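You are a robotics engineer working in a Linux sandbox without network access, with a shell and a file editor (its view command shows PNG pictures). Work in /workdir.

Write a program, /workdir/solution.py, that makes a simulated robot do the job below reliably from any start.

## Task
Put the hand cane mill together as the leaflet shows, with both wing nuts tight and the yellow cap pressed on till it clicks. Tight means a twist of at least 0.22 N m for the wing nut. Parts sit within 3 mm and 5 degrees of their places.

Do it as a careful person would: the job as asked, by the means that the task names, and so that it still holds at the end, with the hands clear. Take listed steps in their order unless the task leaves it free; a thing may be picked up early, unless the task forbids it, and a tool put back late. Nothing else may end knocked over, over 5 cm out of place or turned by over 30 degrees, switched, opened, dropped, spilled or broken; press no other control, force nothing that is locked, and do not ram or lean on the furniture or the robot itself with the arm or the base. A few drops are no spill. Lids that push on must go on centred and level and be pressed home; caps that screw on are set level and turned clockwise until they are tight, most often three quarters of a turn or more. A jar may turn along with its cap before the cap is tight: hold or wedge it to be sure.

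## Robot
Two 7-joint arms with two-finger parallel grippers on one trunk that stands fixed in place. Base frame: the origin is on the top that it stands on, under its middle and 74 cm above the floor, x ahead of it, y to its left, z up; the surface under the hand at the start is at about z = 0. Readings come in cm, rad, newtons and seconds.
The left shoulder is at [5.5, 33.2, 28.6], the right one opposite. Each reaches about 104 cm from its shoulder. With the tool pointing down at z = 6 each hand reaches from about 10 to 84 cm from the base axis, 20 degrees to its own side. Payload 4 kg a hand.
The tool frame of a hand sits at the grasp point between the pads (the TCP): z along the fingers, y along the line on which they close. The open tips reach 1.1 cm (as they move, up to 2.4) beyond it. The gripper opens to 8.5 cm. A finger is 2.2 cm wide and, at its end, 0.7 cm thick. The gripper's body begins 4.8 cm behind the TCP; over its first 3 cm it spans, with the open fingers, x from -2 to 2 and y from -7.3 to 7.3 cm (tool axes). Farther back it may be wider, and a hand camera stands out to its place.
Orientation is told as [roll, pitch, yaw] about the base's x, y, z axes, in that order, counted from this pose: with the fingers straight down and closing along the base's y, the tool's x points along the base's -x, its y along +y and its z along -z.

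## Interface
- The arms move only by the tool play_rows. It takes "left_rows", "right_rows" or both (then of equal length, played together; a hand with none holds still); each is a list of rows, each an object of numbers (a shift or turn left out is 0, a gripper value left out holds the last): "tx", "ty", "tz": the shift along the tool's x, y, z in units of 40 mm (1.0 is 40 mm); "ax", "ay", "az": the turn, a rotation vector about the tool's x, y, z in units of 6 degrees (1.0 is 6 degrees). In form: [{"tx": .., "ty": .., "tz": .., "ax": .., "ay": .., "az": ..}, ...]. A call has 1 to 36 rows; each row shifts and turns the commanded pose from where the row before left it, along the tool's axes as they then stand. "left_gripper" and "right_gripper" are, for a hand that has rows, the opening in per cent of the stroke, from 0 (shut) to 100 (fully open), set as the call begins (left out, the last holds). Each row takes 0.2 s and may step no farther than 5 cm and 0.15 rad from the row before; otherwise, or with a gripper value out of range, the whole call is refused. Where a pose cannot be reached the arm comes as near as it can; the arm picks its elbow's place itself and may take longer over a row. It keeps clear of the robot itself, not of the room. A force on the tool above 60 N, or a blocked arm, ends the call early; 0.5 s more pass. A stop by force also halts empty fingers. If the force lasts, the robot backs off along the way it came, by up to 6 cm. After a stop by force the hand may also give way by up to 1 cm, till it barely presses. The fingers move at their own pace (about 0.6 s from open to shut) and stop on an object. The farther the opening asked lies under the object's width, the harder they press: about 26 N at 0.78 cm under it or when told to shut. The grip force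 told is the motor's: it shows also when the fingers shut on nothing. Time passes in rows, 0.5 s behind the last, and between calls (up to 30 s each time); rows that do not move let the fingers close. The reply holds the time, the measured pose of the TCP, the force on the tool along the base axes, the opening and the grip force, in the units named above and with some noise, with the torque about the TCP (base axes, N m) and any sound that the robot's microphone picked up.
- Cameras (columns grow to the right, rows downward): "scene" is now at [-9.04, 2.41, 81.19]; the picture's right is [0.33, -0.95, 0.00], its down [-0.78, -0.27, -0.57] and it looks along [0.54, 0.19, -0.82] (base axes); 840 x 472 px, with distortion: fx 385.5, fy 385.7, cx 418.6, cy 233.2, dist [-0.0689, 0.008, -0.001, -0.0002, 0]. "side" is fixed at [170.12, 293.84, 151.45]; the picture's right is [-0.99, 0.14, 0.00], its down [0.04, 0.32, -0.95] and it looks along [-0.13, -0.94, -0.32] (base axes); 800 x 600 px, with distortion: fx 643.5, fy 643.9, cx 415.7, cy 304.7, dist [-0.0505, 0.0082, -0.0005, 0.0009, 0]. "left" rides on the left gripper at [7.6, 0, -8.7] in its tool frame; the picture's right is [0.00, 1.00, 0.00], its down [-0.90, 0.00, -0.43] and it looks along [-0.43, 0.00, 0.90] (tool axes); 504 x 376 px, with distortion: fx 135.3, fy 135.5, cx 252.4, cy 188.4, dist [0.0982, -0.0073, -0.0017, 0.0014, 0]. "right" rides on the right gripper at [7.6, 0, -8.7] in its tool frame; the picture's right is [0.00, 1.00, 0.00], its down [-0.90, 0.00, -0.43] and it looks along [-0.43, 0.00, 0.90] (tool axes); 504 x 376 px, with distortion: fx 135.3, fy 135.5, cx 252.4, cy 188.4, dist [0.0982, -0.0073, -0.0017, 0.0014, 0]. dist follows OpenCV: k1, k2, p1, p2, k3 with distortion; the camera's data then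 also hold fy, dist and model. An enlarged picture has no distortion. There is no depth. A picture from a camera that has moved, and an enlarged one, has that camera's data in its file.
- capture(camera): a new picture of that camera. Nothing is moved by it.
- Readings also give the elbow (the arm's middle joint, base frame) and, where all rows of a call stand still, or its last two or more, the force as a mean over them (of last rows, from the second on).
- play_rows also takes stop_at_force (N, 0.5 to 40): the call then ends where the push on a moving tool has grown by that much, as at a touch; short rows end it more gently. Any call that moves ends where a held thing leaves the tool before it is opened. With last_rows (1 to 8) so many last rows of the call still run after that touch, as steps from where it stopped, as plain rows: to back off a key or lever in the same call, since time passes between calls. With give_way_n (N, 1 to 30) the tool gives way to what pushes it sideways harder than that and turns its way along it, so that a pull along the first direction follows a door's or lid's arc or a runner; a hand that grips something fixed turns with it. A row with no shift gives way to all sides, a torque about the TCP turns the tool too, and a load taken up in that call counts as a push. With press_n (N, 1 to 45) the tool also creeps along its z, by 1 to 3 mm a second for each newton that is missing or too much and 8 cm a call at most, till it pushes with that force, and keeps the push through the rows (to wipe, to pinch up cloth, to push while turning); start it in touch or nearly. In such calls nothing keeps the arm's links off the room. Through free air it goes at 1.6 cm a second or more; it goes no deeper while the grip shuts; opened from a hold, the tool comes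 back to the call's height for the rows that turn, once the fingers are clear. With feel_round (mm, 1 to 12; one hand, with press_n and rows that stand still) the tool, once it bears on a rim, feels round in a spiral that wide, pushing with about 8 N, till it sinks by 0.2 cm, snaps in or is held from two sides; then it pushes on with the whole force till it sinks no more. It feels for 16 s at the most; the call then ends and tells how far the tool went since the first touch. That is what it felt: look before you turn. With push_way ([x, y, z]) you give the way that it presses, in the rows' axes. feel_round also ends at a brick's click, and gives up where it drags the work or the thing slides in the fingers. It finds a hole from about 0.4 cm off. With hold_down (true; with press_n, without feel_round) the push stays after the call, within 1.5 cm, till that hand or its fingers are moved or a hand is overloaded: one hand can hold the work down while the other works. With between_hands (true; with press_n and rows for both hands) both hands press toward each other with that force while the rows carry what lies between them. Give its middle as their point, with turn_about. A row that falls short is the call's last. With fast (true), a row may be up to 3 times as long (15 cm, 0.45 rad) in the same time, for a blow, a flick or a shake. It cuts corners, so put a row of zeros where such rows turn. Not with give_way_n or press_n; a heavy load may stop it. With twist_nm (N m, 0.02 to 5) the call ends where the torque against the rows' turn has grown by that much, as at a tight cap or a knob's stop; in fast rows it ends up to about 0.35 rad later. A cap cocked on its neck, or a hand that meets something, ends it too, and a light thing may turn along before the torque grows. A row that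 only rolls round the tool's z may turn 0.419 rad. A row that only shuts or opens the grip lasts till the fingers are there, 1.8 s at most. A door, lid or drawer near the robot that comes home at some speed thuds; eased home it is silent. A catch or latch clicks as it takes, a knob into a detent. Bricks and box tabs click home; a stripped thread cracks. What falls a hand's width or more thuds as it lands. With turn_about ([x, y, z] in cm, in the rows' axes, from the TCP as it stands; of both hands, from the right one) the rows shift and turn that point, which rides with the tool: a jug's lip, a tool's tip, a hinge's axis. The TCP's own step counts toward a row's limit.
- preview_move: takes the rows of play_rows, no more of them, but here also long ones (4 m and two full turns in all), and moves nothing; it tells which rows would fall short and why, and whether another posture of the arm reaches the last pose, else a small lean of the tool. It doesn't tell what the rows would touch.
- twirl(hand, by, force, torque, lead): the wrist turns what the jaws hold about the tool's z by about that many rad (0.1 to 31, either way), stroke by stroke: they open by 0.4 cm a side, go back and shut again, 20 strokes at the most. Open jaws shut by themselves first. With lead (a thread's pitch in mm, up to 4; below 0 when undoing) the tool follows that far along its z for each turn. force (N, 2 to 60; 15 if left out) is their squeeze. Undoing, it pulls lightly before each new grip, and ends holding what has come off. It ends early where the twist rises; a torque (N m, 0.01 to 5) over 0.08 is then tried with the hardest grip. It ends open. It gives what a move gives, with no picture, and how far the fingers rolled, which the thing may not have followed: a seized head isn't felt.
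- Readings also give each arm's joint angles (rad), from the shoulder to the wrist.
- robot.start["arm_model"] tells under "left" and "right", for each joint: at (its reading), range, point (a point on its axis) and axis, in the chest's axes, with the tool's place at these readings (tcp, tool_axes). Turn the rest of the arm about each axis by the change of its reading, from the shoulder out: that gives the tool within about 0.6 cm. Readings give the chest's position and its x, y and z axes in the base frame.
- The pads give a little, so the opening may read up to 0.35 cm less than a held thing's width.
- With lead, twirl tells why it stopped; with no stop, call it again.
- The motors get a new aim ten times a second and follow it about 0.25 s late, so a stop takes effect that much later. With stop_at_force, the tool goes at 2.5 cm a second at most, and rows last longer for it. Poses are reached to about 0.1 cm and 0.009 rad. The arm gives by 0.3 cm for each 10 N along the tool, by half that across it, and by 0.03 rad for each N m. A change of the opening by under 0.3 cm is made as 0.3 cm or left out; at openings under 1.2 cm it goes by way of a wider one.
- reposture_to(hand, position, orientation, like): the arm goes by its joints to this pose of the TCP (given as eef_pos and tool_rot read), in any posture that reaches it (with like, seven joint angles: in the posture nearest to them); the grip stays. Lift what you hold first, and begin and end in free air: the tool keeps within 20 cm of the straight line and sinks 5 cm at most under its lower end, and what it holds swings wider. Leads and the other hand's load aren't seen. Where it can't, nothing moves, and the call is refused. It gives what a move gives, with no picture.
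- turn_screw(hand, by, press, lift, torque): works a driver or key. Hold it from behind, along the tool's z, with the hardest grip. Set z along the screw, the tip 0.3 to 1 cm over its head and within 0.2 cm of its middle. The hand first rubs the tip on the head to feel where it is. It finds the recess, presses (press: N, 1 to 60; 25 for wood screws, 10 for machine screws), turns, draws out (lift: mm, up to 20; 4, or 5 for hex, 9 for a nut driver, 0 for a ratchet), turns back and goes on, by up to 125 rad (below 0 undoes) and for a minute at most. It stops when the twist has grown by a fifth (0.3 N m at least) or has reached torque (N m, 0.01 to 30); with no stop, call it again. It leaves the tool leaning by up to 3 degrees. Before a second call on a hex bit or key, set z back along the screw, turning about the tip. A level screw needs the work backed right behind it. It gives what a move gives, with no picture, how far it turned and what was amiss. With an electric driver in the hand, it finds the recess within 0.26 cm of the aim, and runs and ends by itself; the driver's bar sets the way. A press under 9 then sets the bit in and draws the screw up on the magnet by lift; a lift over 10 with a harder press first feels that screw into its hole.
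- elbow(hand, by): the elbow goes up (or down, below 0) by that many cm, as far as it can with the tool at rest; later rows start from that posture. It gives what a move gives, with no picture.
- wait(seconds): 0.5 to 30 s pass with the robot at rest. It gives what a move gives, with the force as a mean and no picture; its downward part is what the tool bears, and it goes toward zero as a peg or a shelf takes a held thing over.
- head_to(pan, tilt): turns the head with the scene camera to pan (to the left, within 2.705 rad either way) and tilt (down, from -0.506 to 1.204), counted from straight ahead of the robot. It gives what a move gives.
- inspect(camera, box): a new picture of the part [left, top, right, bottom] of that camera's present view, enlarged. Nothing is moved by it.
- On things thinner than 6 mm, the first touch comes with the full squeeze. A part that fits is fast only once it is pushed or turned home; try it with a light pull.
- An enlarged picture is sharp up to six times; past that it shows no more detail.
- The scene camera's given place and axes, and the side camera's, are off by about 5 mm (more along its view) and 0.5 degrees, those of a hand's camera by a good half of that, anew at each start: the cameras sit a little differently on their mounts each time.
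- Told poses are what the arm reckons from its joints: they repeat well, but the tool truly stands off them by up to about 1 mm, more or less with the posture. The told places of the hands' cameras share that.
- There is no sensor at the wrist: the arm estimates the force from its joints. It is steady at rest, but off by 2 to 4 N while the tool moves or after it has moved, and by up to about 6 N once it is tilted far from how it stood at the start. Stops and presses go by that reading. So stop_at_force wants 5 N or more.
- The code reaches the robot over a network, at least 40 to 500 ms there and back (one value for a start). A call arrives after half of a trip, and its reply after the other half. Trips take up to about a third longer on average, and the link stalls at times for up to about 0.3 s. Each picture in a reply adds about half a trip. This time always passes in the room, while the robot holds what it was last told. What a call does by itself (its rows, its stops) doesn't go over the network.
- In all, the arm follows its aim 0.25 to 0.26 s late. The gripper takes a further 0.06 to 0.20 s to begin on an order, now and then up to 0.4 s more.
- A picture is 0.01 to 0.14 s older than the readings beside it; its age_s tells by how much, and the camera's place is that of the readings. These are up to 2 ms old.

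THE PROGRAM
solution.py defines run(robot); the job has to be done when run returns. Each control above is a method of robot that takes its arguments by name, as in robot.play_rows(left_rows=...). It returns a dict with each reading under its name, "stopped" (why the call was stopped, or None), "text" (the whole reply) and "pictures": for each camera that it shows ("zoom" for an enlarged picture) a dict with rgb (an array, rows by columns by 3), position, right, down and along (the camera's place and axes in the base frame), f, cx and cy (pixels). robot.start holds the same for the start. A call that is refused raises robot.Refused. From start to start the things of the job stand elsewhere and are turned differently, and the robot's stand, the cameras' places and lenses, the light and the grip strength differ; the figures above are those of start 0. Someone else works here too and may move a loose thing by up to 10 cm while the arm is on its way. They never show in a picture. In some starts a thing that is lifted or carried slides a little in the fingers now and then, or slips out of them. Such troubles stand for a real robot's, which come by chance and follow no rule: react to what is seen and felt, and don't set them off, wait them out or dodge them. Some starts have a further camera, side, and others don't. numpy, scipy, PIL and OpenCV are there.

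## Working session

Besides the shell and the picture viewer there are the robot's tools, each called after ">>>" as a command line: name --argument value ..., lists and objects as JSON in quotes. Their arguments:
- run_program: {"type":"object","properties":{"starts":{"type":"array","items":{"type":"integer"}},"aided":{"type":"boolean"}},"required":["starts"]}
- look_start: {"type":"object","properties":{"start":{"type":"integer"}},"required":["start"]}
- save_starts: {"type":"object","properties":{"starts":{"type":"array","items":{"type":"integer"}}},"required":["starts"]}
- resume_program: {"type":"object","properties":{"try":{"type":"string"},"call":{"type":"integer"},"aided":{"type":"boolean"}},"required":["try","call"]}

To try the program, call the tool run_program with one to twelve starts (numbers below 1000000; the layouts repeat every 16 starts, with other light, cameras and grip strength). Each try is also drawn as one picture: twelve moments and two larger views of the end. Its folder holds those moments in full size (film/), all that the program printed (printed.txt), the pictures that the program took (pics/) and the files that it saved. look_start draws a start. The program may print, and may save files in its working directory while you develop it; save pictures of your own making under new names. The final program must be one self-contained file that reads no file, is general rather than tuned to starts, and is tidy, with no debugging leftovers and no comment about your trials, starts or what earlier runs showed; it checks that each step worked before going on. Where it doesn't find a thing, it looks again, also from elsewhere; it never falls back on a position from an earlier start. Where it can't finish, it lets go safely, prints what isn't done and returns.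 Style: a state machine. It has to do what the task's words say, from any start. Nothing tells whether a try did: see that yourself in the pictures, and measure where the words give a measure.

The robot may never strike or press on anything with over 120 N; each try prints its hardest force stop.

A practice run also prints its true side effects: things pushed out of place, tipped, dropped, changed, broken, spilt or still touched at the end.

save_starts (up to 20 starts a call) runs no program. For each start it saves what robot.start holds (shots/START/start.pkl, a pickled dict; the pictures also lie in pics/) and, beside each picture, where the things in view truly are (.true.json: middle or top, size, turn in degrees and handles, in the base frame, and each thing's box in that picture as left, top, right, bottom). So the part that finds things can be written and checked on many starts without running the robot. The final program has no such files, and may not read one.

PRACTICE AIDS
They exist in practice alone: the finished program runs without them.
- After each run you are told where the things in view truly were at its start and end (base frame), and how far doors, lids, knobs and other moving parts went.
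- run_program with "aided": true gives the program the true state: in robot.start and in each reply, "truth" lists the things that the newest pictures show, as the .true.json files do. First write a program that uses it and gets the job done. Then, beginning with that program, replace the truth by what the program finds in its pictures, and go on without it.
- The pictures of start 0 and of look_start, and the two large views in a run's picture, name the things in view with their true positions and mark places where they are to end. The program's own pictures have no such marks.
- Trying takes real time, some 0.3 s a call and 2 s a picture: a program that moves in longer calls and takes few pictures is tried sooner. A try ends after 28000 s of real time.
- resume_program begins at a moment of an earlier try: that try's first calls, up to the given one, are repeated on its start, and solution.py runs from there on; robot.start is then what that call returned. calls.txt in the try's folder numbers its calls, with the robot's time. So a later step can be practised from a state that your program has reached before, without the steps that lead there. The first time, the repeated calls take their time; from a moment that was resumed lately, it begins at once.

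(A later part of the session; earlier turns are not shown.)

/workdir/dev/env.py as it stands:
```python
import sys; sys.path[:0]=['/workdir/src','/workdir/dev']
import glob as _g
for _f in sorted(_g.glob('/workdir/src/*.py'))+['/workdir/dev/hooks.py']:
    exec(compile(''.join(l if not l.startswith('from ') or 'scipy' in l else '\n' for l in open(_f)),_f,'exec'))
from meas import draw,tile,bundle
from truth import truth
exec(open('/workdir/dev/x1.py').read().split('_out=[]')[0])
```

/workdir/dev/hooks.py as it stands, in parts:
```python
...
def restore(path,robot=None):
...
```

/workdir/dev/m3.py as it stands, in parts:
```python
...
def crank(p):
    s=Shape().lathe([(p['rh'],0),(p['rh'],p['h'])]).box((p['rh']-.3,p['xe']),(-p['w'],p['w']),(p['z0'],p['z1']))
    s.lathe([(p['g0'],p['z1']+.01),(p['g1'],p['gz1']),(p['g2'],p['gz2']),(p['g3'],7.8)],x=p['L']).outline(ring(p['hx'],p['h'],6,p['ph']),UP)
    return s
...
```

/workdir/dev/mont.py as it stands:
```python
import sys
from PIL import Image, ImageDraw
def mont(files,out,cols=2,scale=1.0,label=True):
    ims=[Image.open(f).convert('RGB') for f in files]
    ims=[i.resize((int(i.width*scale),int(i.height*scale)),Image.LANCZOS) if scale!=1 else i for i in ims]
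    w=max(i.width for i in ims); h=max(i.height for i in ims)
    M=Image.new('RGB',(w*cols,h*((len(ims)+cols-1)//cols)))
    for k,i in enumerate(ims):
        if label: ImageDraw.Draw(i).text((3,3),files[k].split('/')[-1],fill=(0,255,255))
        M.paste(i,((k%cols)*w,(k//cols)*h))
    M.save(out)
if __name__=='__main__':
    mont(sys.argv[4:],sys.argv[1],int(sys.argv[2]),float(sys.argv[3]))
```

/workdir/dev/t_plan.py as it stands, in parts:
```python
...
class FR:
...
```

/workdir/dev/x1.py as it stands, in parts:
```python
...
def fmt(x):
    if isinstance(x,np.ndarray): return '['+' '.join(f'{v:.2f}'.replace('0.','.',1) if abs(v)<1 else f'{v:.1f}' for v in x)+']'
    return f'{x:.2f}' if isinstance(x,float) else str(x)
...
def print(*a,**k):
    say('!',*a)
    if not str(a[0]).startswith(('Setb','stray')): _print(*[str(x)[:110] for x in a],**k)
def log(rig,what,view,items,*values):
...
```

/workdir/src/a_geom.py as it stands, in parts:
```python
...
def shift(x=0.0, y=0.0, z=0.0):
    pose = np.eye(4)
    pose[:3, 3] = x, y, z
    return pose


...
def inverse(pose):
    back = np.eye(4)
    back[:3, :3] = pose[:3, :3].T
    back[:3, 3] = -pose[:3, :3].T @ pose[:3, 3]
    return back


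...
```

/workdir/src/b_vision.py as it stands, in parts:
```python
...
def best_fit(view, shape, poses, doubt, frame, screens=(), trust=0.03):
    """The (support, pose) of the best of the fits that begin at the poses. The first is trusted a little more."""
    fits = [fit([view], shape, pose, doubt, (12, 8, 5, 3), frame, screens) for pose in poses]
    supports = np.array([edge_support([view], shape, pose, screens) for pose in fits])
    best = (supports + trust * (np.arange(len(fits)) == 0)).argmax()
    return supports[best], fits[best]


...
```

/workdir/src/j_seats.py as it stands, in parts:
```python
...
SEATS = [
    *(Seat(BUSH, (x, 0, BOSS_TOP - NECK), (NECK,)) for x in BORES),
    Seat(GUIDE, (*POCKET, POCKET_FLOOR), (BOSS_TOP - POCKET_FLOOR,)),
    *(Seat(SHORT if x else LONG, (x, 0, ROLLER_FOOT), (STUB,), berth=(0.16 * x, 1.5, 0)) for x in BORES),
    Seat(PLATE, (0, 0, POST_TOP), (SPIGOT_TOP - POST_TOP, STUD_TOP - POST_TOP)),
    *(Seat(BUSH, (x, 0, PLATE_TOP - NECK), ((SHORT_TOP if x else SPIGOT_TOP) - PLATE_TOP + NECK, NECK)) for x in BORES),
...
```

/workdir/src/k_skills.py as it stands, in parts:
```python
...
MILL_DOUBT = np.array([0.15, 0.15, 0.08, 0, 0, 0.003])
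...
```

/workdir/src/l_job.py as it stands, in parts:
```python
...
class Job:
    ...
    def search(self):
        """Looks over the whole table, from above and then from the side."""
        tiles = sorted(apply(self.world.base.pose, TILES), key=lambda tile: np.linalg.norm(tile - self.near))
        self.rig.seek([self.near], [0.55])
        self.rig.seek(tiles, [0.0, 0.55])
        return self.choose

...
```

>>> run_program --starts '[40,41,42,43,44,45,46,47]'

```text
start 40: the program ran to its end; ended at 1930 s after 745 calls; force stops 0; side effects: none; picture: runs/050_start40/film.png
truly, at the start (base frame, cm): flanged bush middle [44.2, 8.4, 1.3], turned 131.0 degrees; flanged bush middle [57.0, 6.7, 1.3], turned -16.0 degrees; flanged bush middle [44.0, -18.4, 1.3], turned -79.0 degrees; flanged bush middle [19.7, 21.2, 1.3], turned -118.0 degrees; flanged bush middle [57.4, -26.0, 1.3], turned -153.0 degrees; flanged bush middle [34.1, -30.0, 1.3], turned 95.0 degrees; short-shaft roller middle [30.5, 13.1, 2.6], turned 6.0 degrees; gear middle [45.9, 59.8, 1.2], turned 82.0 degrees; long-shaft roller middle [28.1, 26.0, 9.4], turned -109.0 degrees; gear middle [15.6, 34.4, 1.2], turned -93.0 degrees; short-shaft roller middle [50.7, -7.9, 7.7], turned 138.0 degrees; gear middle [37.0, 62.0, 1.2], turned 42.0 degrees; bearing plate middle [54.4, 25.0, 0.7], turned 92.0 degrees; crank middle [60.7, 70.3, 3.9], turned -104.0 degrees; cane guide middle [34.9, 53.9, 4.5], turned 98.0 degrees; wing nut middle [57.1, 43.3, 0.7], turned -28.0 degrees
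truly, at the end (base frame, cm): flanged bush middle [40.0, 25.0, 4.6], turned 164.0 degrees; flanged bush middle [40.0, 19.5, 4.6], turned -54.0 degrees; flanged bush middle [39.9, 25.1, 15.6], turned -67.0 degrees; flanged bush middle [40.0, 30.6, 15.6], turned 22.0 degrees; flanged bush middle [40.0, 30.5, 4.6], turned 169.0 degrees; flanged bush middle [40.0, 19.5, 15.6], turned -81.0 degrees; short-shaft roller middle [40.0, 30.5, 11.5], turned -121.0 degrees; gear middle [39.9, 25.1, 18.0], turned 160.0 degrees; long-shaft roller middle [39.9, 25.1, 13.2], turned -139.0 degrees; gear middle [40.0, 30.6, 18.0], turned -6.0 degrees; short-shaft roller middle [40.0, 19.5, 11.5], turned 46.0 degrees; gear middle [40.0, 19.5, 18.0], turned 174.0 degrees; bearing plate middle [40.0, 25.1, 14.9], turned -90.0 degrees; crank middle [38.8, 30.7, 22.8], turned 101.0 degrees; cane guide middle [44.6, 22.2, 7.7], turned 90.0 degrees; wing nut middle [40.0, 37.5, 16.8], turned -84.0 degrees
The mill is put together.

start 41: the program ran to its end; ended at 1691 s after 660 calls; force stops 0; side effects: none; picture: runs/050_start41/film.png
truly, at the start (base frame, cm): flanged bush middle [62.5, 34.2, 1.3], turned -30.0 degrees; flanged bush middle [49.8, -14.3, 1.3], turned 102.0 degrees; flanged bush middle [21.2, 20.1, 1.3], turned -139.0 degrees; flanged bush middle [61.6, 17.8, 1.3], turned 126.0 degrees; flanged bush middle [54.0, -8.5, 1.3], turned -154.0 degrees; flanged bush middle [18.4, -21.6, 1.3], turned -158.0 degrees; short-shaft roller middle [50.1, 3.8, 2.6], turned 93.0 degrees; gear middle [29.1, 24.9, 1.2], turned 165.0 degrees; long-shaft roller middle [24.3, 8.6, 9.4], turned 34.0 degrees; gear middle [59.2, 44.2, 1.2], turned -12.0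 degrees; short-shaft roller middle [42.6, -3.7, 7.7], turned -89.0 degrees; gear middle [29.8, 74.6, 1.2], turned -78.0 degrees; bearing plate middle [53.3, 21.5, 0.7], turned -84.0 degrees; crank middle [28.6, 47.6, 3.9], turned -71.0 degrees; cane guide middle [41.6, 56.3, 4.5], turned 60.0 degrees; wing nut middle [43.4, 75.9, 0.7], turned 99.0 degrees
truly, at the end (base frame, cm): flanged bush middle [40.0, 19.5, 4.6], turned 112.0 degrees; flanged bush middle [40.0, 30.6, 4.6], turned -158.0 degrees; flanged bush middle [40.0, 19.5, 15.6], turned -173.0 degrees; flanged bush middle [40.0, 25.0, 4.6], turned -105.0 degrees; flanged bush middle [40.1, 25.1, 15.6], turned -114.0 degrees; short-shaft roller middle [40.1, 30.6, 11.5], turned 179.0 degrees; gear middle [40.1, 30.6, 18.0], turned -6.0 degrees; long-shaft roller middle [40.0, 25.1, 13.2], turned 159.0 degrees; gear middle [40.0, 25.2, 18.0], turned -81.0 degrees; short-shaft roller middle [40.0, 19.5, 11.5], turned 0.0 degrees; gear middle [40.0, 19.5, 18.0], turned -174.0 degrees; bearing plate middle [40.0, 25.1, 14.9], turned 90.0 degrees; crank middle [39.1, 30.8, 22.8], turned 99.0 degrees; cane guide middle [44.5, 22.2, 7.7], turned 89.0 degrees; wing nut middle [40.0, 37.5, 16.8], turned -88.0 degrees; wing nut middle [40.0, 12.5, 16.8], turned -114.0 degrees
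The mill is put together.

start 42: the program ran to its end; ended at 1503 s after 604 calls; force stops 0; side effects: none; picture: runs/050_start42/film.png
truly, at the start (base frame, cm): flanged bush middle [53.6, -13.0, 1.3], turned 103.0 degrees; flanged bush middle [54.2, 23.8, 1.3], turned 172.0 degrees; flanged bush middle [47.5, -23.7, 1.3], turned 90.0 degrees; flanged bush middle [33.9, -26.7, 1.3], turned 131.0 degrees; flanged bush middle [58.5, -3.9, 1.3], turned -67.0 degrees; flanged bush middle [60.9, -16.2, 1.3], turned 54.0 degrees; short-shaft roller middle [46.1, -8.9, 7.7], turned -5.0 degrees; gear middle [48.3, 62.6, 1.2], turned -24.0 degrees; long-shaft roller middle [51.0, 1.8, 9.4], turned -8.0 degrees; gear middle [47.8, 44.2, 1.2], turned 76.0 degrees; short-shaft roller middle [50.7, 11.5, 7.7], turned 47.0 degrees; gear middle [57.9, 40.8, 1.2], turned 49.0 degrees; bearing plate middle [22.1, 23.7, 0.7], turned -119.0 degrees; crank middle [31.6, 47.2, 3.9], turned -177.0 degrees; cane guide middle [61.1, 66.7, 4.5], turned -104.0 degrees; wing nut middle [43.3, 51.3, 0.7], turned 9.0 degrees
truly, at the end (base frame, cm): flanged bush middle [40.1, 25.1, 15.6], turned -68.0 degrees; flanged bush middle [39.9, 30.5, 15.6], turned 113.0 degrees; flanged bush middle [40.1, 19.5, 4.6], turned -28.0 degrees; flanged bush middle [40.0, 30.5, 4.6], turned 101.0 degrees; flanged bush middle [40.0, 25.0, 4.6], turned -44.0 degrees; flanged bush middle [40.1, 19.6, 15.6], turned 99.0 degrees; short-shaft roller middle [40.0, 30.5, 11.5], turned 122.0 degrees; gear middle [40.1, 19.6, 18.0], turned -174.0 degrees; long-shaft roller middle [40.1, 25.1, 13.2], turned 97.0 degrees; gear middle [40.0, 30.5, 18.0], turned 114.0 degrees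; short-shaft roller middle [40.1, 19.6, 11.5], turned 120.0 degrees; gear middle [40.1, 25.1, 18.0], turned -138.0 degrees; bearing plate middle [40.0, 25.0, 14.9], turned 90.0 degrees; crank middle [39.4, 30.7, 22.9], turned 97.0 degrees; cane guide middle [44.5, 22.3, 7.7], turned 90.0 degrees; wing nut middle [40.0, 12.5, 16.9], turned -51.0 degrees
The mill is put together.

start 43: the program ran to its end; ended at 706 s after 309 calls; force stops 0; side effects: none; picture: runs/050_start43/film.png
truly, at the start (base frame, cm): flanged bush middle [40.8, -15.5, 1.3], turned -111.0 degrees; flanged bush middle [30.8, 32.7, 1.3], turned -104.0 degrees; flanged bush middle [36.4, -7.6, 1.3], turned 23.0 degrees; flanged bush middle [37.3, -21.1, 1.3], turned 5.0 degrees; flanged bush middle [40.1, 7.6, 1.3], turned -146.0 degrees; flanged bush middle [26.7, 7.7, 1.3], turned -75.0 degrees; short-shaft roller middle [25.2, -18.5, 2.6], turned 75.0 degrees; gear middle [37.0, 49.1, 1.2], turned 165.0 degrees; long-shaft roller middle [31.7, -7.9, 2.6], turned -126.0 degrees; gear middle [20.0, 63.7, 1.2], turned 154.0 degrees; short-shaft roller middle [6.7, 18.5, 7.7], turned -147.0 degrees; gear middle [24.5, 79.5, 1.2], turned 175.0 degrees; bearing plate middle [36.5, 25.0, 0.7], turned 90.0 degrees; crank middle [20.6, 46.6, 3.9], turned -68.0 degrees; cane guide middle [9.8, 65.7, 4.5], turned 159.0 degrees; wing nut middle [28.4, 45.9, 0.7], turned -78.0 degrees
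truly, at the end (base frame, cm): flanged bush middle [19.9, 25.0, 4.6], turned -97.0 degrees; flanged bush middle [30.5, 31.3, 1.3], turned 148.0 degrees; flanged bush middle [36.4, -7.6, 1.3], turned 23.0 degrees; flanged bush middle [19.9, 19.5, 4.6], turned 6.0 degrees; flanged bush middle [40.1, 7.6, 1.3], turned -146.0 degrees; flanged bush middle [20.0, 30.6, 4.6], turned -92.0 degrees; short-shaft roller middle [19.9, 30.6, 11.5], turned -74.0 degrees; gear middle [37.0, 49.1, 1.2], turned 165.0 degrees; long-shaft roller middle [19.9, 25.0, 13.2], turned 86.0 degrees; gear middle [20.0, 63.7, 1.2], turned 154.0 degrees; short-shaft roller middle [19.9, 19.6, 11.5], turned -149.0 degrees; gear middle [24.5, 79.5, 1.2], turned 175.0 degrees; bearing plate middle [36.8, 24.7, 0.7], turned 90.0 degrees; crank middle [20.6, 46.6, 3.9], turned -68.0 degrees; cane guide middle [24.5, 22.3, 7.7], turned 90.0 degrees; wing nut middle [28.4, 45.9, 0.7], turned -78.0 degrees
Not fitted: plate, bush, bush, bush, wing nut, wing nut, gear, gear, gear, crank, cap

start 44: the program ran to its end; ended at 1749 s after 690 calls; force stops 0; side effects: none; picture: runs/050_start44/film.png
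truly, at the start (base frame, cm): flanged bush middle [29.4, 20.6, 1.3], turned -41.0 degrees; flanged bush middle [20.0, 11.6, 1.3], turned -86.0 degrees; flanged bush middle [54.7, -13.3, 1.3], turned -122.0 degrees; flanged bush middle [59.0, 7.0, 1.3], turned -105.0 degrees; flanged bush middle [49.2, -4.0, 1.3], turned 31.0 degrees; flanged bush middle [33.4, -27.9, 1.3], turned 58.0 degrees; short-shaft roller middle [26.7, 12.9, 2.6], turned 176.0 degrees; gear middle [29.8, 31.2, 1.2], turned -32.0 degrees; long-shaft roller middle [47.5, 4.2, 9.4], turned 77.0 degrees; gear middle [33.3, 47.8, 1.2], turned 96.0 degrees; short-shaft roller middle [41.5, -9.2, 7.7], turned 120.0 degrees; gear middle [26.7, 67.0, 1.2], turned -91.0 degrees; bearing plate middle [57.2, 27.5, 0.7], turned 85.0 degrees; crank middle [55.5, 68.4, 3.9], turned -68.0 degrees; cane guide middle [41.5, 47.8, 4.5], turned -69.0 degrees; wing nut middle [41.9, 79.2, 0.7], turned 179.0 degrees
truly, at the end (base frame, cm): flanged bush middle [39.9, 30.4, 15.6], turned 6.0 degrees; flanged bush middle [40.0, 19.4, 15.6], turned -143.0 degrees; flanged bush middle [40.0, 19.4, 4.6], turned -127.0 degrees; flanged bush middle [39.9, 24.9, 4.6], turned -115.0 degrees; flanged bush middle [39.9, 24.8, 15.6], turned 70.0 degrees; flanged bush middle [39.9, 30.4, 4.6], turned 22.0 degrees; short-shaft roller middle [39.9, 30.4, 11.5], turned -117.0 degrees; gear middle [39.9, 30.4, 18.0], turned -6.0 degrees; long-shaft roller middle [39.9, 24.8, 13.2], turned -149.0 degrees; gear middle [39.8, 24.9, 18.0], turned -20.0 degrees; short-shaft roller middle [40.0, 19.4, 11.5], turned -105.0 degrees; gear middle [40.0, 19.4, 18.0], turned -173.0 degrees; bearing plate middle [39.9, 24.9, 14.9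], turned 90.0 degrees; crank middle [39.7, 30.5, 22.9], turned 91.0 degrees; cane guide middle [44.5, 22.2, 7.7], turned -90.0 degrees; wing nut middle [40.0, 37.5, 16.8], turned -98.0 degrees
The mill is put together.

start 45: the program ran to its end; ended at 1603 s after 693 calls; force stops 0; side effects: none; picture: runs/050_start45/film.png
truly, at the start (base frame, cm): flanged bush middle [54.8, 11.6, 1.3], turned 86.0 degrees; flanged bush middle [16.4, 5.5, 1.3], turned -89.0 degrees; flanged bush middle [27.1, 13.8, 1.3], turned 49.0 degrees; flanged bush middle [46.3, -13.3, 1.3], turned -74.0 degrees; flanged bush middle [54.6, -1.9, 1.3], turned -173.0 degrees; flanged bush middle [55.2, -16.4, 1.3], turned 154.0 degrees; short-shaft roller middle [23.5, -33.1, 7.7], turned -30.0 degrees; gear middle [46.8, 66.5, 1.2], turned -164.0 degrees; long-shaft roller middle [51.3, -30.3, 9.4], turned 179.0 degrees; gear middle [18.6, 16.6, 1.2], turned -31.0 degrees; short-shaft roller middle [38.9, -5.4, 2.6], turned -86.0 degrees; gear middle [54.3, 53.7, 1.2], turned 139.0 degrees; bearing plate middle [46.9, 15.0, 0.7], turned 89.0 degrees; crank middle [34.4, 46.4, 3.9], turned -174.0 degrees; cane guide middle [34.8, 61.2, 4.5], turned -53.0 degrees; wing nut middle [34.6, 54.1, 0.7], turned -132.0 degrees
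truly, at the end (base frame, cm): flanged bush middle [35.0, 14.5, 4.6], turned -118.0 degrees; flanged bush middle [35.0, 25.5, 4.6], turned -89.0 degrees; flanged bush middle [35.0, 19.9, 4.6], turned 174.0 degrees; flanged bush middle [35.0, 25.6, 15.6], turned -172.0 degrees; flanged bush middle [35.0, 19.9, 15.6], turned -107.0 degrees; flanged bush middle [35.0, 14.5, 15.6], turned -128.0 degrees; short-shaft roller middle [35.1, 14.5, 11.5], turned -178.0 degrees; gear middle [35.1, 19.9, 18.0], turned 42.0 degrees; long-shaft roller middle [35.1, 19.9, 13.2], turned -25.0 degrees; gear middle [35.0, 25.6, 18.0], turned -114.0 degrees; short-shaft roller middle [35.0, 25.6, 11.5], turned 0.0 degrees; gear middle [35.1, 14.5, 18.0], turned 114.0 degrees; bearing plate middle [35.0, 20.0, 14.9], turned 90.0 degrees; crank middle [34.6, 25.5, 22.9], turned 95.0 degrees; cane guide middle [39.5, 17.3, 7.7], turned 90.0 degrees; wing nut middle [35.0, 7.5, 16.8], turned 64.0 degrees
The mill is put together.

start 46: the program ran to its end; ended at 1476 s after 636 calls; force stops 0; side effects: none; picture: runs/050_start46/film.png
truly, at the start (base frame, cm): flanged bush middle [44.1, -10.8, 1.3], turned -37.0 degrees; flanged bush middle [20.7, -23.4, 1.3], turned 9.0 degrees; flanged bush middle [8.4, 17.5, 1.3], turned 164.0 degrees; flanged bush middle [41.4, 31.6, 1.3], turned -88.0 degrees; flanged bush middle [34.5, -2.7, 1.3], turned 61.0 degrees; flanged bush middle [18.8, 16.3, 1.3], turned -159.0 degrees; short-shaft roller middle [48.1, -2.7, 7.7], turned 19.0 degrees; gear middle [18.9, 26.9, 1.2], turned -131.0 degrees; long-shaft roller middle [36.4, -11.2, 9.4], turned 49.0 degrees; gear middle [39.3, 53.0, 1.2], turned 178.0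 degrees; short-shaft roller middle [36.3, -25.3, 7.7], turned -43.0 degrees; gear middle [25.7, 58.9, 1.2], turned 77.0 degrees; bearing plate middle [50.3, 21.2, 0.7], turned 87.0 degrees; crank middle [42.6, 72.0, 3.9], turned -165.0 degrees; cane guide middle [41.5, 40.2, 4.5], turned -7.0 degrees; wing nut middle [44.9, 53.9, 0.7], turned -79.0 degrees
truly, at the end (base frame, cm): flanged bush middle [30.0, 19.5, 15.6], turned 54.0 degrees; flanged bush middle [30.1, 24.9, 4.6], turned -23.0 degrees; flanged bush middle [30.1, 24.9, 15.5], turned -155.0 degrees; flanged bush middle [30.1, 19.5, 4.6], turned -41.0 degrees; flanged bush middle [30.0, 30.5, 4.6], turned 149.0 degrees; short-shaft roller middle [30.1, 19.5, 11.5], turned 14.0 degrees; gear middle [30.2, 24.9, 18.0], turned -139.0 degrees; long-shaft roller middle [30.2, 24.8, 13.2], turned 94.0 degrees; gear middle [30.0, 30.6, 18.0], turned 162.0 degrees; short-shaft roller middle [30.0, 30.6, 11.5], turned -70.0 degrees; gear middle [30.1, 19.5, 18.0], turned -114.0 degrees; bearing plate middle [30.0, 24.9, 14.9], turned 90.0 degrees; crank middle [29.8, 30.5, 22.9], turned 94.0 degrees; cane guide middle [34.5, 22.2, 7.7], turned -90.0 degrees; wing nut middle [30.0, 37.5, 16.8], turned 95.0 degrees; wing nut middle [30.0, 12.5, 16.8], turned 65.0 degrees
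The mill is put together.

start 47: the program ran to its end; ended at 1303 s after 550 calls; force stops 0; side effects: none; picture: runs/050_start47/film.png
truly, at the start (base frame, cm): flanged bush middle [48.2, -14.5, 1.3], turned 11.0 degrees; flanged bush middle [21.1, 18.5, 1.3], turned -120.0 degrees; flanged bush middle [51.7, -2.4, 1.3], turned -50.0 degrees; flanged bush middle [39.7, -23.3, 1.3], turned 46.0 degrees; flanged bush middle [37.1, 6.6, 1.3], turned -61.0 degrees; flanged bush middle [41.8, 15.0, 1.3], turned -85.0 degrees; short-shaft roller middle [40.3, -10.8, 7.7], turned 62.0 degrees; gear middle [43.5, 55.7, 1.2], turned -152.0 degrees; long-shaft roller middle [12.0, -23.4, 9.4], turned 66.0 degrees; gear middle [18.0, 35.2, 1.2], turned -135.0 degrees; short-shaft roller middle [12.2, 23.8, 7.7], turned -105.0 degrees; gear middle [17.7, 52.6, 1.2], turned 129.0 degrees; bearing plate middle [48.8, 26.7, 0.7], turned 91.0 degrees; crank middle [22.3, 68.1, 3.9], turned 105.0 degrees; cane guide middle [43.1, 72.2, 4.5], turned -156.0 degrees; wing nut middle [33.8, 66.8, 0.7], turned 43.0 degrees
truly, at the end (base frame, cm): flanged bush middle [30.0, 25.1, 15.6], turned -158.0 degrees; flanged bush middle [30.0, 30.5, 15.6], turned -68.0 degrees; flanged bush middle [30.0, 19.5, 4.6], turned 10.0 degrees; flanged bush middle [30.0, 19.6, 15.6], turned -8.0 degrees; flanged bush middle [30.0, 25.1, 4.6], turned -144.0 degrees; short-shaft roller middle [30.0, 19.6, 11.5], turned 75.0 degrees; gear middle [42.4, 55.4, 1.2], turned 12.0 degrees; long-shaft roller middle [30.1, 25.1, 13.2], turned 76.0 degrees; gear middle [18.0, 35.2, 1.2], turned -135.0 degrees; short-shaft roller middle [30.0, 30.5, 11.5], turned 32.0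 degrees; gear middle [17.7, 52.6, 1.2], turned 129.0 degrees; bearing plate middle [29.9, 25.1, 14.9], turned 90.0 degrees; crank middle [22.3, 68.1, 3.9], turned 105.0 degrees; cane guide middle [34.5, 22.2, 7.7], turned 89.0 degrees; wing nut middle [30.0, 12.5, 16.9], turned 63.0 degrees; wing nut middle [30.0, 37.5, 16.8], turned 93.0 degrees
Not fitted: gear, gear, gear, crank, cap
```

```bash
cd /workdir; cat > dev/s.sh <<'E'
#!/bin/bash
python3 /workdir/dev/sum.py "$@" | sed -E 's/\[[0-9]+ s[0-9]+\] (left|right) arm was stopped[^;]*; //g; s/stopped in row ([0-9]+) \((left|right) hand\): the held thing[^;]*/SLIP r\1/g; s/\[[0-9]+ s[0-9]+\] heard: thud; //g; s/\[[0-9]+ s[0-9]+\] twisted; //g'
E
chmod +x dev/s.sh; dev/s.sh 050
```

```text
050_start40 calls 743 t1797.90: [117 s2] feel>.14; [140 s3] feel>-.17; [176 s5] SLIP r6; [206 s6] SLIP r3; [227 s6] SLIP r5; [255 s6] short roller lies another way; [301 s7] SLIP r3; [326 s7] feel>.31; [708 s17] feel>1.1; [715 s17] feel>1.2; [722 s17] feel>1.2; [743 s17] The mill is put together.
050_start41 calls 658 t1559.70: [117 s3] feel>-.09; [209 s7] feel>-.17; [281 s11] SLIP r25; [514 s13] SLIP r7; [528 s13] SLIP r4; [601 s17] cap is not where it was; [620 s17] feel>1.1; [629 s17] feel>1.1; [636 s17] feel>1.2; [658 s17] The mill is put together.
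050_start42 calls 602 t1447.50: [5 sNone] twisted; [124 s3] feel>-.06; [207 s7] feel>-.14; [602 s17] The mill is put together.
050_start43 calls 307 t636.80: [5 sNone] twisted; [73 s0] SLIP r2; [73 s0] bush is not in fingers; [116 s2] SLIP r4; [154 s3] feel>-.01; [221 s6] short roller is not in fingers; [275 s7] it found no way there; nothing moved; [277 s7] it found no way there; nothing moved; [279 s7] it found no way there; nothing moved; [281 s7] it found no way there; nothing moved; [283 s7] it found no way there; nothing moved; [285 s7] it found no way there; nothing moved; [287 s7] it found no way there; nothing moved; [289 s7] it found no way there; nothing moved; [291 s7] it found no way there; nothing moved; [293 s7] it found no way there; nothing moved; [295 s7] it found no way there; nothing moved; [297 s7] it found no way there; nothing moved; [299 s7] it found no way there; nothing moved; [307 s7] Not fitted: plate, bush, bush, bush, wing nut, wing nut, gea
050_start44 calls 688 t1683.00: [236 s7] feel>-.31; [257 s8] feel>-.11; [497 s12] feel>.84; [688 s17] sits 0.90 [.02 -.04 .33; [688 s17] The mill is put together.
050_start45 calls 691 t1549.50: [45 sNone] twisted; [122 s2] SLIP r5; [168 s4] SLIP r6; [261 s7] feel>-.17; [293 s9] bush is not where it was; [444 s12] SLIP r1; [444 s12] wing nut is not in fingers; [462 s12] SLIP r23; [608 s15] SLIP r3; [608 s15] gear is not in fingers; [620 s15] SLIP r4; [620 s15] gear is not in fingers; [691 s17] The mill is put together.
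050_start46 calls 634 t1428.00: [9 sNone] twisted; [181 s6] SLIP r4; [225 s7] feel>-.11; [252 s8] feel>-.16; [401 s12] wing nut lies another way; [579 s16] SLIP r3; [634 s17] The mill is put together.
050_start47 calls 548 t1243.90: [196 s7] feel>-.16; [239 s9] feel>.04; [516 s13] it found no way there; nothing moved; [518 s13] it found no way there; nothing moved; [520 s13] it found no way there; nothing moved; [522 s13] it found no way there; nothing moved; [524 s13] it found no way there; nothing moved; [526 s13] it found no way there; nothing moved; [528 s13] it found no way there; nothing moved; [530 s13] it found no way there; nothing moved; [532 s13] it found no way there; nothing moved; [534 s13] it found no way there; nothing moved; [536 s13] it found no way there; nothing moved; [538 s13] it found no way there; nothing moved; [540 s13] it found no way there; nothing moved; [548 s13] Not fitted: gear, gear, gear, crank, cap
```

```bash
cd /workdir; grep -n -m1 -B14 -A8 "found no way" runs/050_start43/log.txt | cut -c1-200; echo; grep -n -m1 -B14 -A8 "found no way" runs/050_start47/log.txt | cut -c1-200; grep -h -A1 " twisted" runs/04[2-5]*/log.txt runs/050*/log.txt | grep -v "^--" | awk '$1>60' | cut -c1-120 | awk '!s[$0]++' | head -20
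```

```text
116-253 line 1 [-.01 .02 -.05 .12 .06 -.12]
117-254 lower True -0.03
118-257 sits 0.84 [-.04 .03 .02 -.22 .37 .56]
119-262 review cane guide 62 0.85
120-262 review long roller 108 0.85
121-262 review short roller 113 0.90
122-262 review short roller 10 0.88
123-265 review short roller 168 0.87
124-265 CHOOSE 7 plate 3.97 ('plate', '[36.4 25.0 .70]', 'left', False, 20, 0, None) 636.80
125-269 elbow 12.5 [31.89 34.1  61.82] [ 3.04 -0.67  2.22  2.12  0.9   1.09  0.17]
126-271 sight 0.97 [.21 .01 -.00 .00 .00 -.96]
127-272 down [-.00 .02 -.06 -.21 .19 .51]
128-275 check 0.86 [-.02 -.02 .05 -.11 -.28 .24] 4.41 -4.30
129-275 twisted left [3.0 -.87 2.1 2.1 1.1 1.1 -.02] [36.6 23.4 5.5]
130:! Setback: it found no way there; nothing moved
131-277 twisted left [2.6 -.38 1.6 1.6 .57 1.8 .61] [36.5 23.2 38.0]
132-! Setback: it found no way there; nothing moved
133-279 twisted left [2.6 -.38 1.6 1.6 .57 1.8 .61] [36.5 23.2 38.0]
134-! Setback: it found no way there; nothing moved
135-281 twisted left [2.6 -.38 1.6 1.6 .57 1.8 .61] [36.5 23.2 38.0]
136-! Setback: it found no way there; nothing moved
137-283 twisted left [2.6 -.38 1.6 1.6 .57 1.8 .61] [36.5 23.2 38.0]
138-! Setback: it found no way there; nothing moved

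191-437 aim 0.80 [.01 .08 .05 -.00 .00 -.05]
192-438 line 1 [-.01 -.01 -.04 .67 -.47 .07]
193-439 lower True 0.66
194-445 stroke None 3.15 1.00 1.68 [.06 -.09 -.02] [2.9 -1.0 2.1]
195-456 pull stopped in row 3 (left hand): the force on the tool changed by as much as was asked; the c [.00 .00 .00 .00 .00 .00] [1.2 .60 1.1]
196-501 stroke stopped in row 6 (left hand): the torque grew by the amount  0.71 6.11 1.55 [.01 -.03 -.01] [2.8 1.1 1.3]
197-505 stroke stopped in row 3 (left hand): the torque grew by the amount  0.08 6.13 1.58 [.03 .04 -.04] [1.6 .70 .80]
198-508 sits 0.80 [.05 -.10 -.04 .44 .24 32.5]
199-508 CHOOSE 13 gear 1.84 ('gear', '[43.4 55.6 1.2]', 'left', False, 20, 0, None) 1243.90
200-510 elbow 6.9 [16.31 50.   65.69] [ 2.03 -0.5   2.68  1.51 -0.11  1.33 -1.12]
201-512 sight 0.92 [.14 -.03 .00 -.00 -.00 .06]
202-513 down [-.05 -.01 -.01 .63 .37 .51]
203-516 check 0.90 [-.06 -.03 .01 .03 -.09 .17] 2.31 -1.20
204-516 twisted left [2.0 -.77 2.7 1.7 .02 .84 -1.1] [43.4 56.0 6.9]
205:! Setback: it found no way there; nothing moved
206-518 twisted left [2.0 -.43 2.6 1.2 -.10 1.7 -1.2] [43.4 56.1 38.0]
207-! Setback: it found no way there; nothing moved
208-520 twisted left [2.0 -.43 2.6 1.2 -.10 1.7 -1.2] [43.4 56.1 38.0]
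209-! Setback: it found no way there; nothing moved
210-522 twisted left [2.0 -.43 2.6 1.2 -.10 1.7 -1.2] [43.4 56.1 38.0]
211-! Setback: it found no way there; nothing moved
212-524 twisted left [2.0 -.43 2.6 1.2 -.10 1.7 -1.2] [43.4 56.1 38.0]
213-! Setback: it found no way there; nothing moved
348 twisted left [-1.4 -.34 -2.0 2.4 .65 .41 1.1] [37.4 19.8 18.7]
350 untwisted [.89 -.14 -.04 1.9 .64 1.2 1.2] [37.4 19.8 38.0]
648 twisted left [1.1 .72 2.1 2.2 -.63 1.4 .41] [30.0 37.5 22.1]
650 untwisted [-.18 -.17 .01 1.8 .00 1.5 -.66] [30.0 37.5 37.9]
930 twisted left [.72 -.44 1.9 1.4 .42 1.6 -.37] [4.8 75.0 38.0]
932 untwisted [-1.6 .25 -.00 1.3 .00 1.6 .00] [4.8 75.0 38.1]
405 twisted right [.65 .33 2.0 1.4 -.31 1.9 .50] [27.0 -54.5 45.9]
407 untwisted [-.72 -.02 .08 1.4 .00 1.8 .01] [27.0 -54.5 45.9]
275 twisted left [3.0 -.87 2.1 2.1 1.1 1.1 -.02] [36.6 23.4 5.5]
277 twisted left [2.6 -.38 1.6 1.6 .57 1.8 .61] [36.5 23.2 38.0]
279 twisted left [2.6 -.38 1.6 1.6 .57 1.8 .61] [36.5 23.2 38.0]
281 twisted left [2.6 -.38 1.6 1.6 .57 1.8 .61] [36.5 23.2 38.0]
283 twisted left [2.6 -.38 1.6 1.6 .57 1.8 .61] [36.5 23.2 38.0]
285 twisted left [2.6 -.38 1.6 1.6 .57 1.8 .61] [36.5 23.2 38.0]
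287 twisted left [2.6 -.38 1.6 1.6 .57 1.8 .61] [36.5 23.2 38.0]
289 twisted left [2.6 -.38 1.6 1.6 .57 1.8 .61] [36.5 23.2 38.0]
291 twisted left [2.6 -.38 1.6 1.6 .57 1.8 .61] [36.5 23.2 38.0]
293 twisted left [2.6 -.38 1.6 1.6 .57 1.8 .61] [36.5 23.2 38.0]
295 twisted left [2.6 -.38 1.6 1.6 .57 1.8 .61] [36.5 23.2 38.0]
297 twisted left [2.6 -.38 1.6 1.6 .57 1.8 .61] [36.5 23.2 38.0]
```

```bash
cd /workdir; awk '$1>=695' runs/050_start40/log.txt | cut -c1-150; echo; awk '$1>=606 && $1<660' runs/050_start41/log.txt | cut -c1-130 | grep -v review; echo; tail -9 runs/050_start44/log.txt | cut -c1-150
```

```text
695 sight 0.86 [.06 -.02 -.00 -.00 -.00 -.00]
696 down [-.05 -.01 .02 .16 .32 -.00]
699 check 0.86 [-.09 -.03 .13 -.13 -1.9 .13] 2.48 -1.30
702 check 0.89 [.02 .00 -.01 .14 .31 .23] 2.48 1.30
702 aim 0.52 [-.10 .12 .06 -.00 .00 .19]
706 line 3 [.06 -.02 .04 .03 -.42 -.32]
707 lower True 1.12
708 feel None [.08 .17 1.1 -.27 -.82 -.61]
709 check 0.89 [.00 .00 -.01 -.01 -.34 .36] 2.48 8.70
710 lower True 1.15
712 check 0.89 [-.00 -.00 .01 .07 -.03 .07] 2.48 -0.40
712 aim 0.38 [-.01 .10 -.03 -.00 .00 .04]
713 line 1 [-.01 -.04 -.03 -.10 -.18 .11]
714 lower True 1.24
715 feel None [-.07 .16 1.2 .10 .22 -1.1]
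716 check 0.89 [.01 .00 -.01 -.09 -.46 .17] 2.48 7.80
717 lower True 1.23
719 check 0.88 [.00 -.00 .00 .15 -.06 .22] 2.48 -1.60
719 aim 0.42 [.05 .41 -.02 -.00 .00 1.0]
720 line 1 [.03 -.01 .01 .22 .16 .31]
721 lower True 1.26
722 feel None [.33 .07 1.2 -.28 -.15 -.28]
723 check 0.89 [.00 -.00 -.01 -.20 .01 -.07] 2.48 8.50
724 lower True 1.23
726 check 0.87 [.00 -.00 .00 .07 .07 .06] 2.48 -1.20
726 aim 0.37 [.06 .07 -.01 -.00 .00 .39]
727 line 1 [.02 .01 .09 -.17 .07 .37]
728 lower True 0.24
741 * 1921.6 heard: snap
741 press ['heard: snap'] 23.30 [.12 -.11 -.69 -.18 -1.1 .10]
743 sits 0.90 [-.17 .19 .20 .04 -.74 .73]

607 seek 0.00 [54.2 61.6 .00] []
607 CHOOSE 17 cap 0.30 ('cap', '[46.5 63.8 1.1]', 'left', False, 0, 0, None) 1559.70
610 sight 0.85 [.23 .11 .00 .00 -.00 .00]
611 down [-.01 .06 -.05 -.00 .50 .02]
614 check 0.84 [-.02 -.01 .07 -.02 -2.1 .16] 2.50 0.00
617 check 0.88 [.02 -.00 -.02 .14 .00 .25] 2.50 1.40
617 aim 0.45 [-.00 .05 .16 -.00 -.00 -.40]
618 line 1 [.03 .02 -.05 -.10 -.24 .06]
619 lower True 1.06
620 feel None [-.03 .01 1.1 .10 -.64 -.93]
621 check 0.89 [.01 .00 -.01 -.16 -.49 .10] 2.50 8.60
622 lower True 1.09
624 check 0.88 [.00 -.00 -.00 -.01 -.12 -.02] 2.50 -1.40
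624 aim 0.48 [.09 .04 .14 -.00 .00 .15]
627 line 3 [.02 -.02 -.01 .32 -.17 -.67]
628 lower True 1.12
629 feel None [.11 .07 1.1 .22 -.67 -1.1]
630 check 0.91 [.00 .00 .00 -.01 -.33 .01] 2.50 10.40
631 lower True 1.13
633 check 0.89 [.01 -.00 -.01 -.24 -.42 .43] 2.50 1.40
633 aim 0.48 [.10 .08 .08 -.00 .00 .16]
634 line 1 [.00 -.02 -.02 .56 .47 .27]
635 lower True 1.20
636 feel None [.28 .02 1.2 -.34 .26 -.32]
637 check 0.89 [-.00 .00 .00 -.14 -.15 -.02] 2.50 9.30
638 lower True 1.18
640 check 0.88 [.01 -.00 -.00 -.19 -.57 .13] 2.50 1.00
640 aim 0.45 [.10 .10 -.00 -.00 .00 .12]
644 line 3 [.04 -.01 -.00 .59 .29 .50]
645 lower False 0.26
656 * 1681.8 heard: snap
656 press ['heard: snap'] 16.90 [.15 -.05 -.69 -.38 -1.1 .00]
658 sits 0.93 [-.00 .23 .20 .04 -.06 -3.8]

663 check 0.85 [-.12 -.07 .06 -.03 -1.7 .51] 2.48 -1.10
667 check 0.85 [.04 -.00 -.04 -.02 .19 -.05] 2.48 -0.60
667 aim 0.46 [-.17 -.06 -.09 -.00 -.00 -.52]
671 line 3 [-.04 -.04 -.05 .04 .34 .13]
672 lower False 0.35
686 * 1739.7 heard: snap
686 press ['heard: snap'] 27.50 [.16 .01 -.71 .20 -.90 -.00]
688 sits 0.90 [.02 -.04 .33 .84 -.46 .23]
! The mill is put together.
```

```bash
cd /workdir; python3 dev/mont.py /tmp/m.jpg 2 0.8 runs/050_start40/702_aim.jpg runs/050_start41/617_aim.jpg; for s in 42 44 45 46; do grep -E "aim|sits" runs/050_start$s/log.txt | tail -10 | cut -d' ' -f2-6 | tr '\n' ';'; echo; done
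```

```text
aim 0.76 [.07 .11 -.05;sits 0.87 [-.03 .01 .02;aim 0.84 [.05 .20 -.09;sits 0.89 [.07 -.03 .04;aim 0.82 [.02 -.15 -.08;sits 0.94 [-.01 .10 .04;aim 0.67 [.03 .05 .02;sits 0.90 [.05 -.01 .00;aim 0.56 [.07 .18 -.06;sits 0.92 [.06 -.01 .20;
aim 0.71 [-.02 -.13 .09;sits 0.86 [.08 .07 -.09;aim 0.77 [-.07 -.10 .13;sits 0.91 [.04 .02 -.10;aim 0.66 [-.03 -.08 .05;sits 0.83 [-.04 -.09 -.10;aim 0.74 [-.14 -.01 .15;sits 0.86 [-.00 -.15 -.03;aim 0.46 [-.17 -.06 -.09;sits 0.90 [.02 -.04 .33;
aim 0.75 [-.09 .09 .06;sits 0.87 [.00 .08 -.07;aim 0.81 [.02 .09 .03;sits 0.89 [.03 -.08 -.02;aim 0.69 [-.03 .04 .15;sits 0.93 [.02 .06 -.15;aim 0.71 [.02 -.01 .14;sits 0.86 [.03 -.01 -.12;aim 0.59 [.04 -.01 -.04;sits 0.92 [.04 -.01 .21;
aim 0.80 [-.07 .02 -.03;sits 0.85 [.07 -.01 -.03;aim 0.80 [.01 .05 -.07;sits 0.87 [-.01 -.01 .03;aim 0.75 [-.05 -.01 -.03;sits 0.93 [.01 .02 .01;aim 0.74 [.05 -.02 -.01;sits 0.85 [.07 -.08 -.07;aim 0.45 [.09 -.05 -.06;sits 0.91 [.05 -.04 .25;
```

View /tmp/m.jpg

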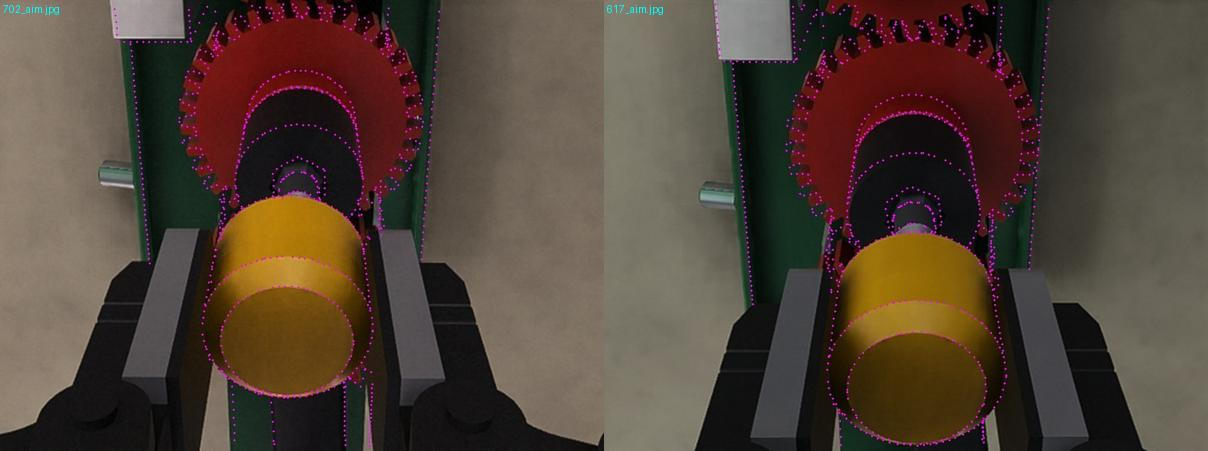

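```bash
cd /workdir; cat > dev/t_cap.py <<'E'
exec(open('/workdir/dev/t_plan.py').read().split("if __name__")[0])
import glob,re
for d in sorted(glob.glob('/workdir/runs/04[35]*')+glob.glob('/workdir/runs/050*')):
    L=open(d+'/log.txt').read().splitlines()
    ch=[l for l in L if ' CHOOSE 17 cap' in l and l.split(')')[0].endswith('None')]
    if not ch or 'together' not in L[-1]: continue
    n=int(ch[-1].split()[0]); job=restore(f'{d}/job{n:03d}.pkl',FR(int(d.split('start')[1])%16)); W=job.world
    end=SEATS[-1].poses(W)[0]; crank=W.seated[SEATS[-2]]; out=''
    for f in sorted(glob.glob(d+'/*_aim.pkl')):
        k=int(f.split('/')[-1].split('_')[0])
        if k<n: continue
        view,((shape,found),body)=restore(f); 
        old=(found@inverse(W.base.pose)@end-end)[:3,3]
        shape,pose=crank.body; screens=[body,*W.robot]
        poses=[pose,*(p for _,p in search(view,shape,[pose],0.6,screens=screens))]
        s,p=best_fit(view,shape,poses,MILL_DOUBT,shift(*end[:3,3]),screens)
        out+=f' old{fmt(old[:2])} new{fmt((p@inverse(pose)@end-end)[:3,3])}{s:.2f}'
    sits=np.array([float(x) for x in re.search(r'\[(.*)\]',[l for l in L if ' sits ' in l][-1]).group(1).split()])
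    print(d.split('/')[-1],out,'SITS',fmt(old[:2]+sits[:2]))
E
python3 dev/t_cap.py
```

```text
043_start24  old[-.17 -.09] new[-.18 -.10 .19]0.65 SITS [-.12 -.11]
043_start27  old[.03 .05] new[.04 -.00 .05]0.60 SITS [-.00 .00]
043_start28  old[-.11 .02] new[-.12 .02 .04]0.58 SITS [-.27 .02]
043_start31  old[-.16 -.00] new[-.15 .06 -.00]0.61 SITS [-.20 .07]
043_start32  old[-.00 .07] new[-.01 .02 .11]0.58 SITS [-.00 .15]
043_start35  old[-.02 -.05] new[-.00 -.04 .13]0.57 SITS [-.01 -.05]
045_start29  old[.23 .12] new[.24 .19 .11]0.60 SITS [-.06 .17]
045_start30  old[.00 .14] new[.00 .17 .04]0.65 SITS [.02 .21]
045_start33  old[-.41 -.33] new[-.35 -.27 .06]0.56 SITS [-.39 -.24]
045_start34  old[-.10 .03] new[-.10 .06 .06]0.53 SITS [.03 -.08]
045_start37  old[.00 .20] new[-.02 .21 .03]0.57 SITS [.07 .11]
045_start39  old[-.03 .08] new[-.03 .09 .10]0.60 SITS [.01 .07]
050_start40  old[-.10 .12] new[-.09 .17 .08]0.74 old[-.01 .10] new[.06 .32 -.04]0.49 old[.05 .41] new[.06 .38 -.05]0.51 old[.06 .07] new[.10 .31 -.04]0.47 SITS [-.11 .26]
050_start41  old[-.00 .05] new[-.02 .13 .04]0.58 old[.09 .04] new[-.00 .26 -.01]0.54 old[.10 .08] new[.16 .34 .00]0.57 old[.10 .10] new[.14 .41 .12]0.59 SITS [.10 .33]
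050_start42  old[.07 .18] new[.08 .18 .05]0.70 SITS [.13 .17]
050_start44  old[-.17 -.06] new[-.17 -.11 .09]0.57 SITS [-.15 -.10]
050_start45  old[.04 -.01] new[.05 -.03 .07]0.63 SITS [.08 -.02]
050_start46  old[.09 -.05] new[.10 -.09 .05]0.61 SITS [.14 -.09]
```

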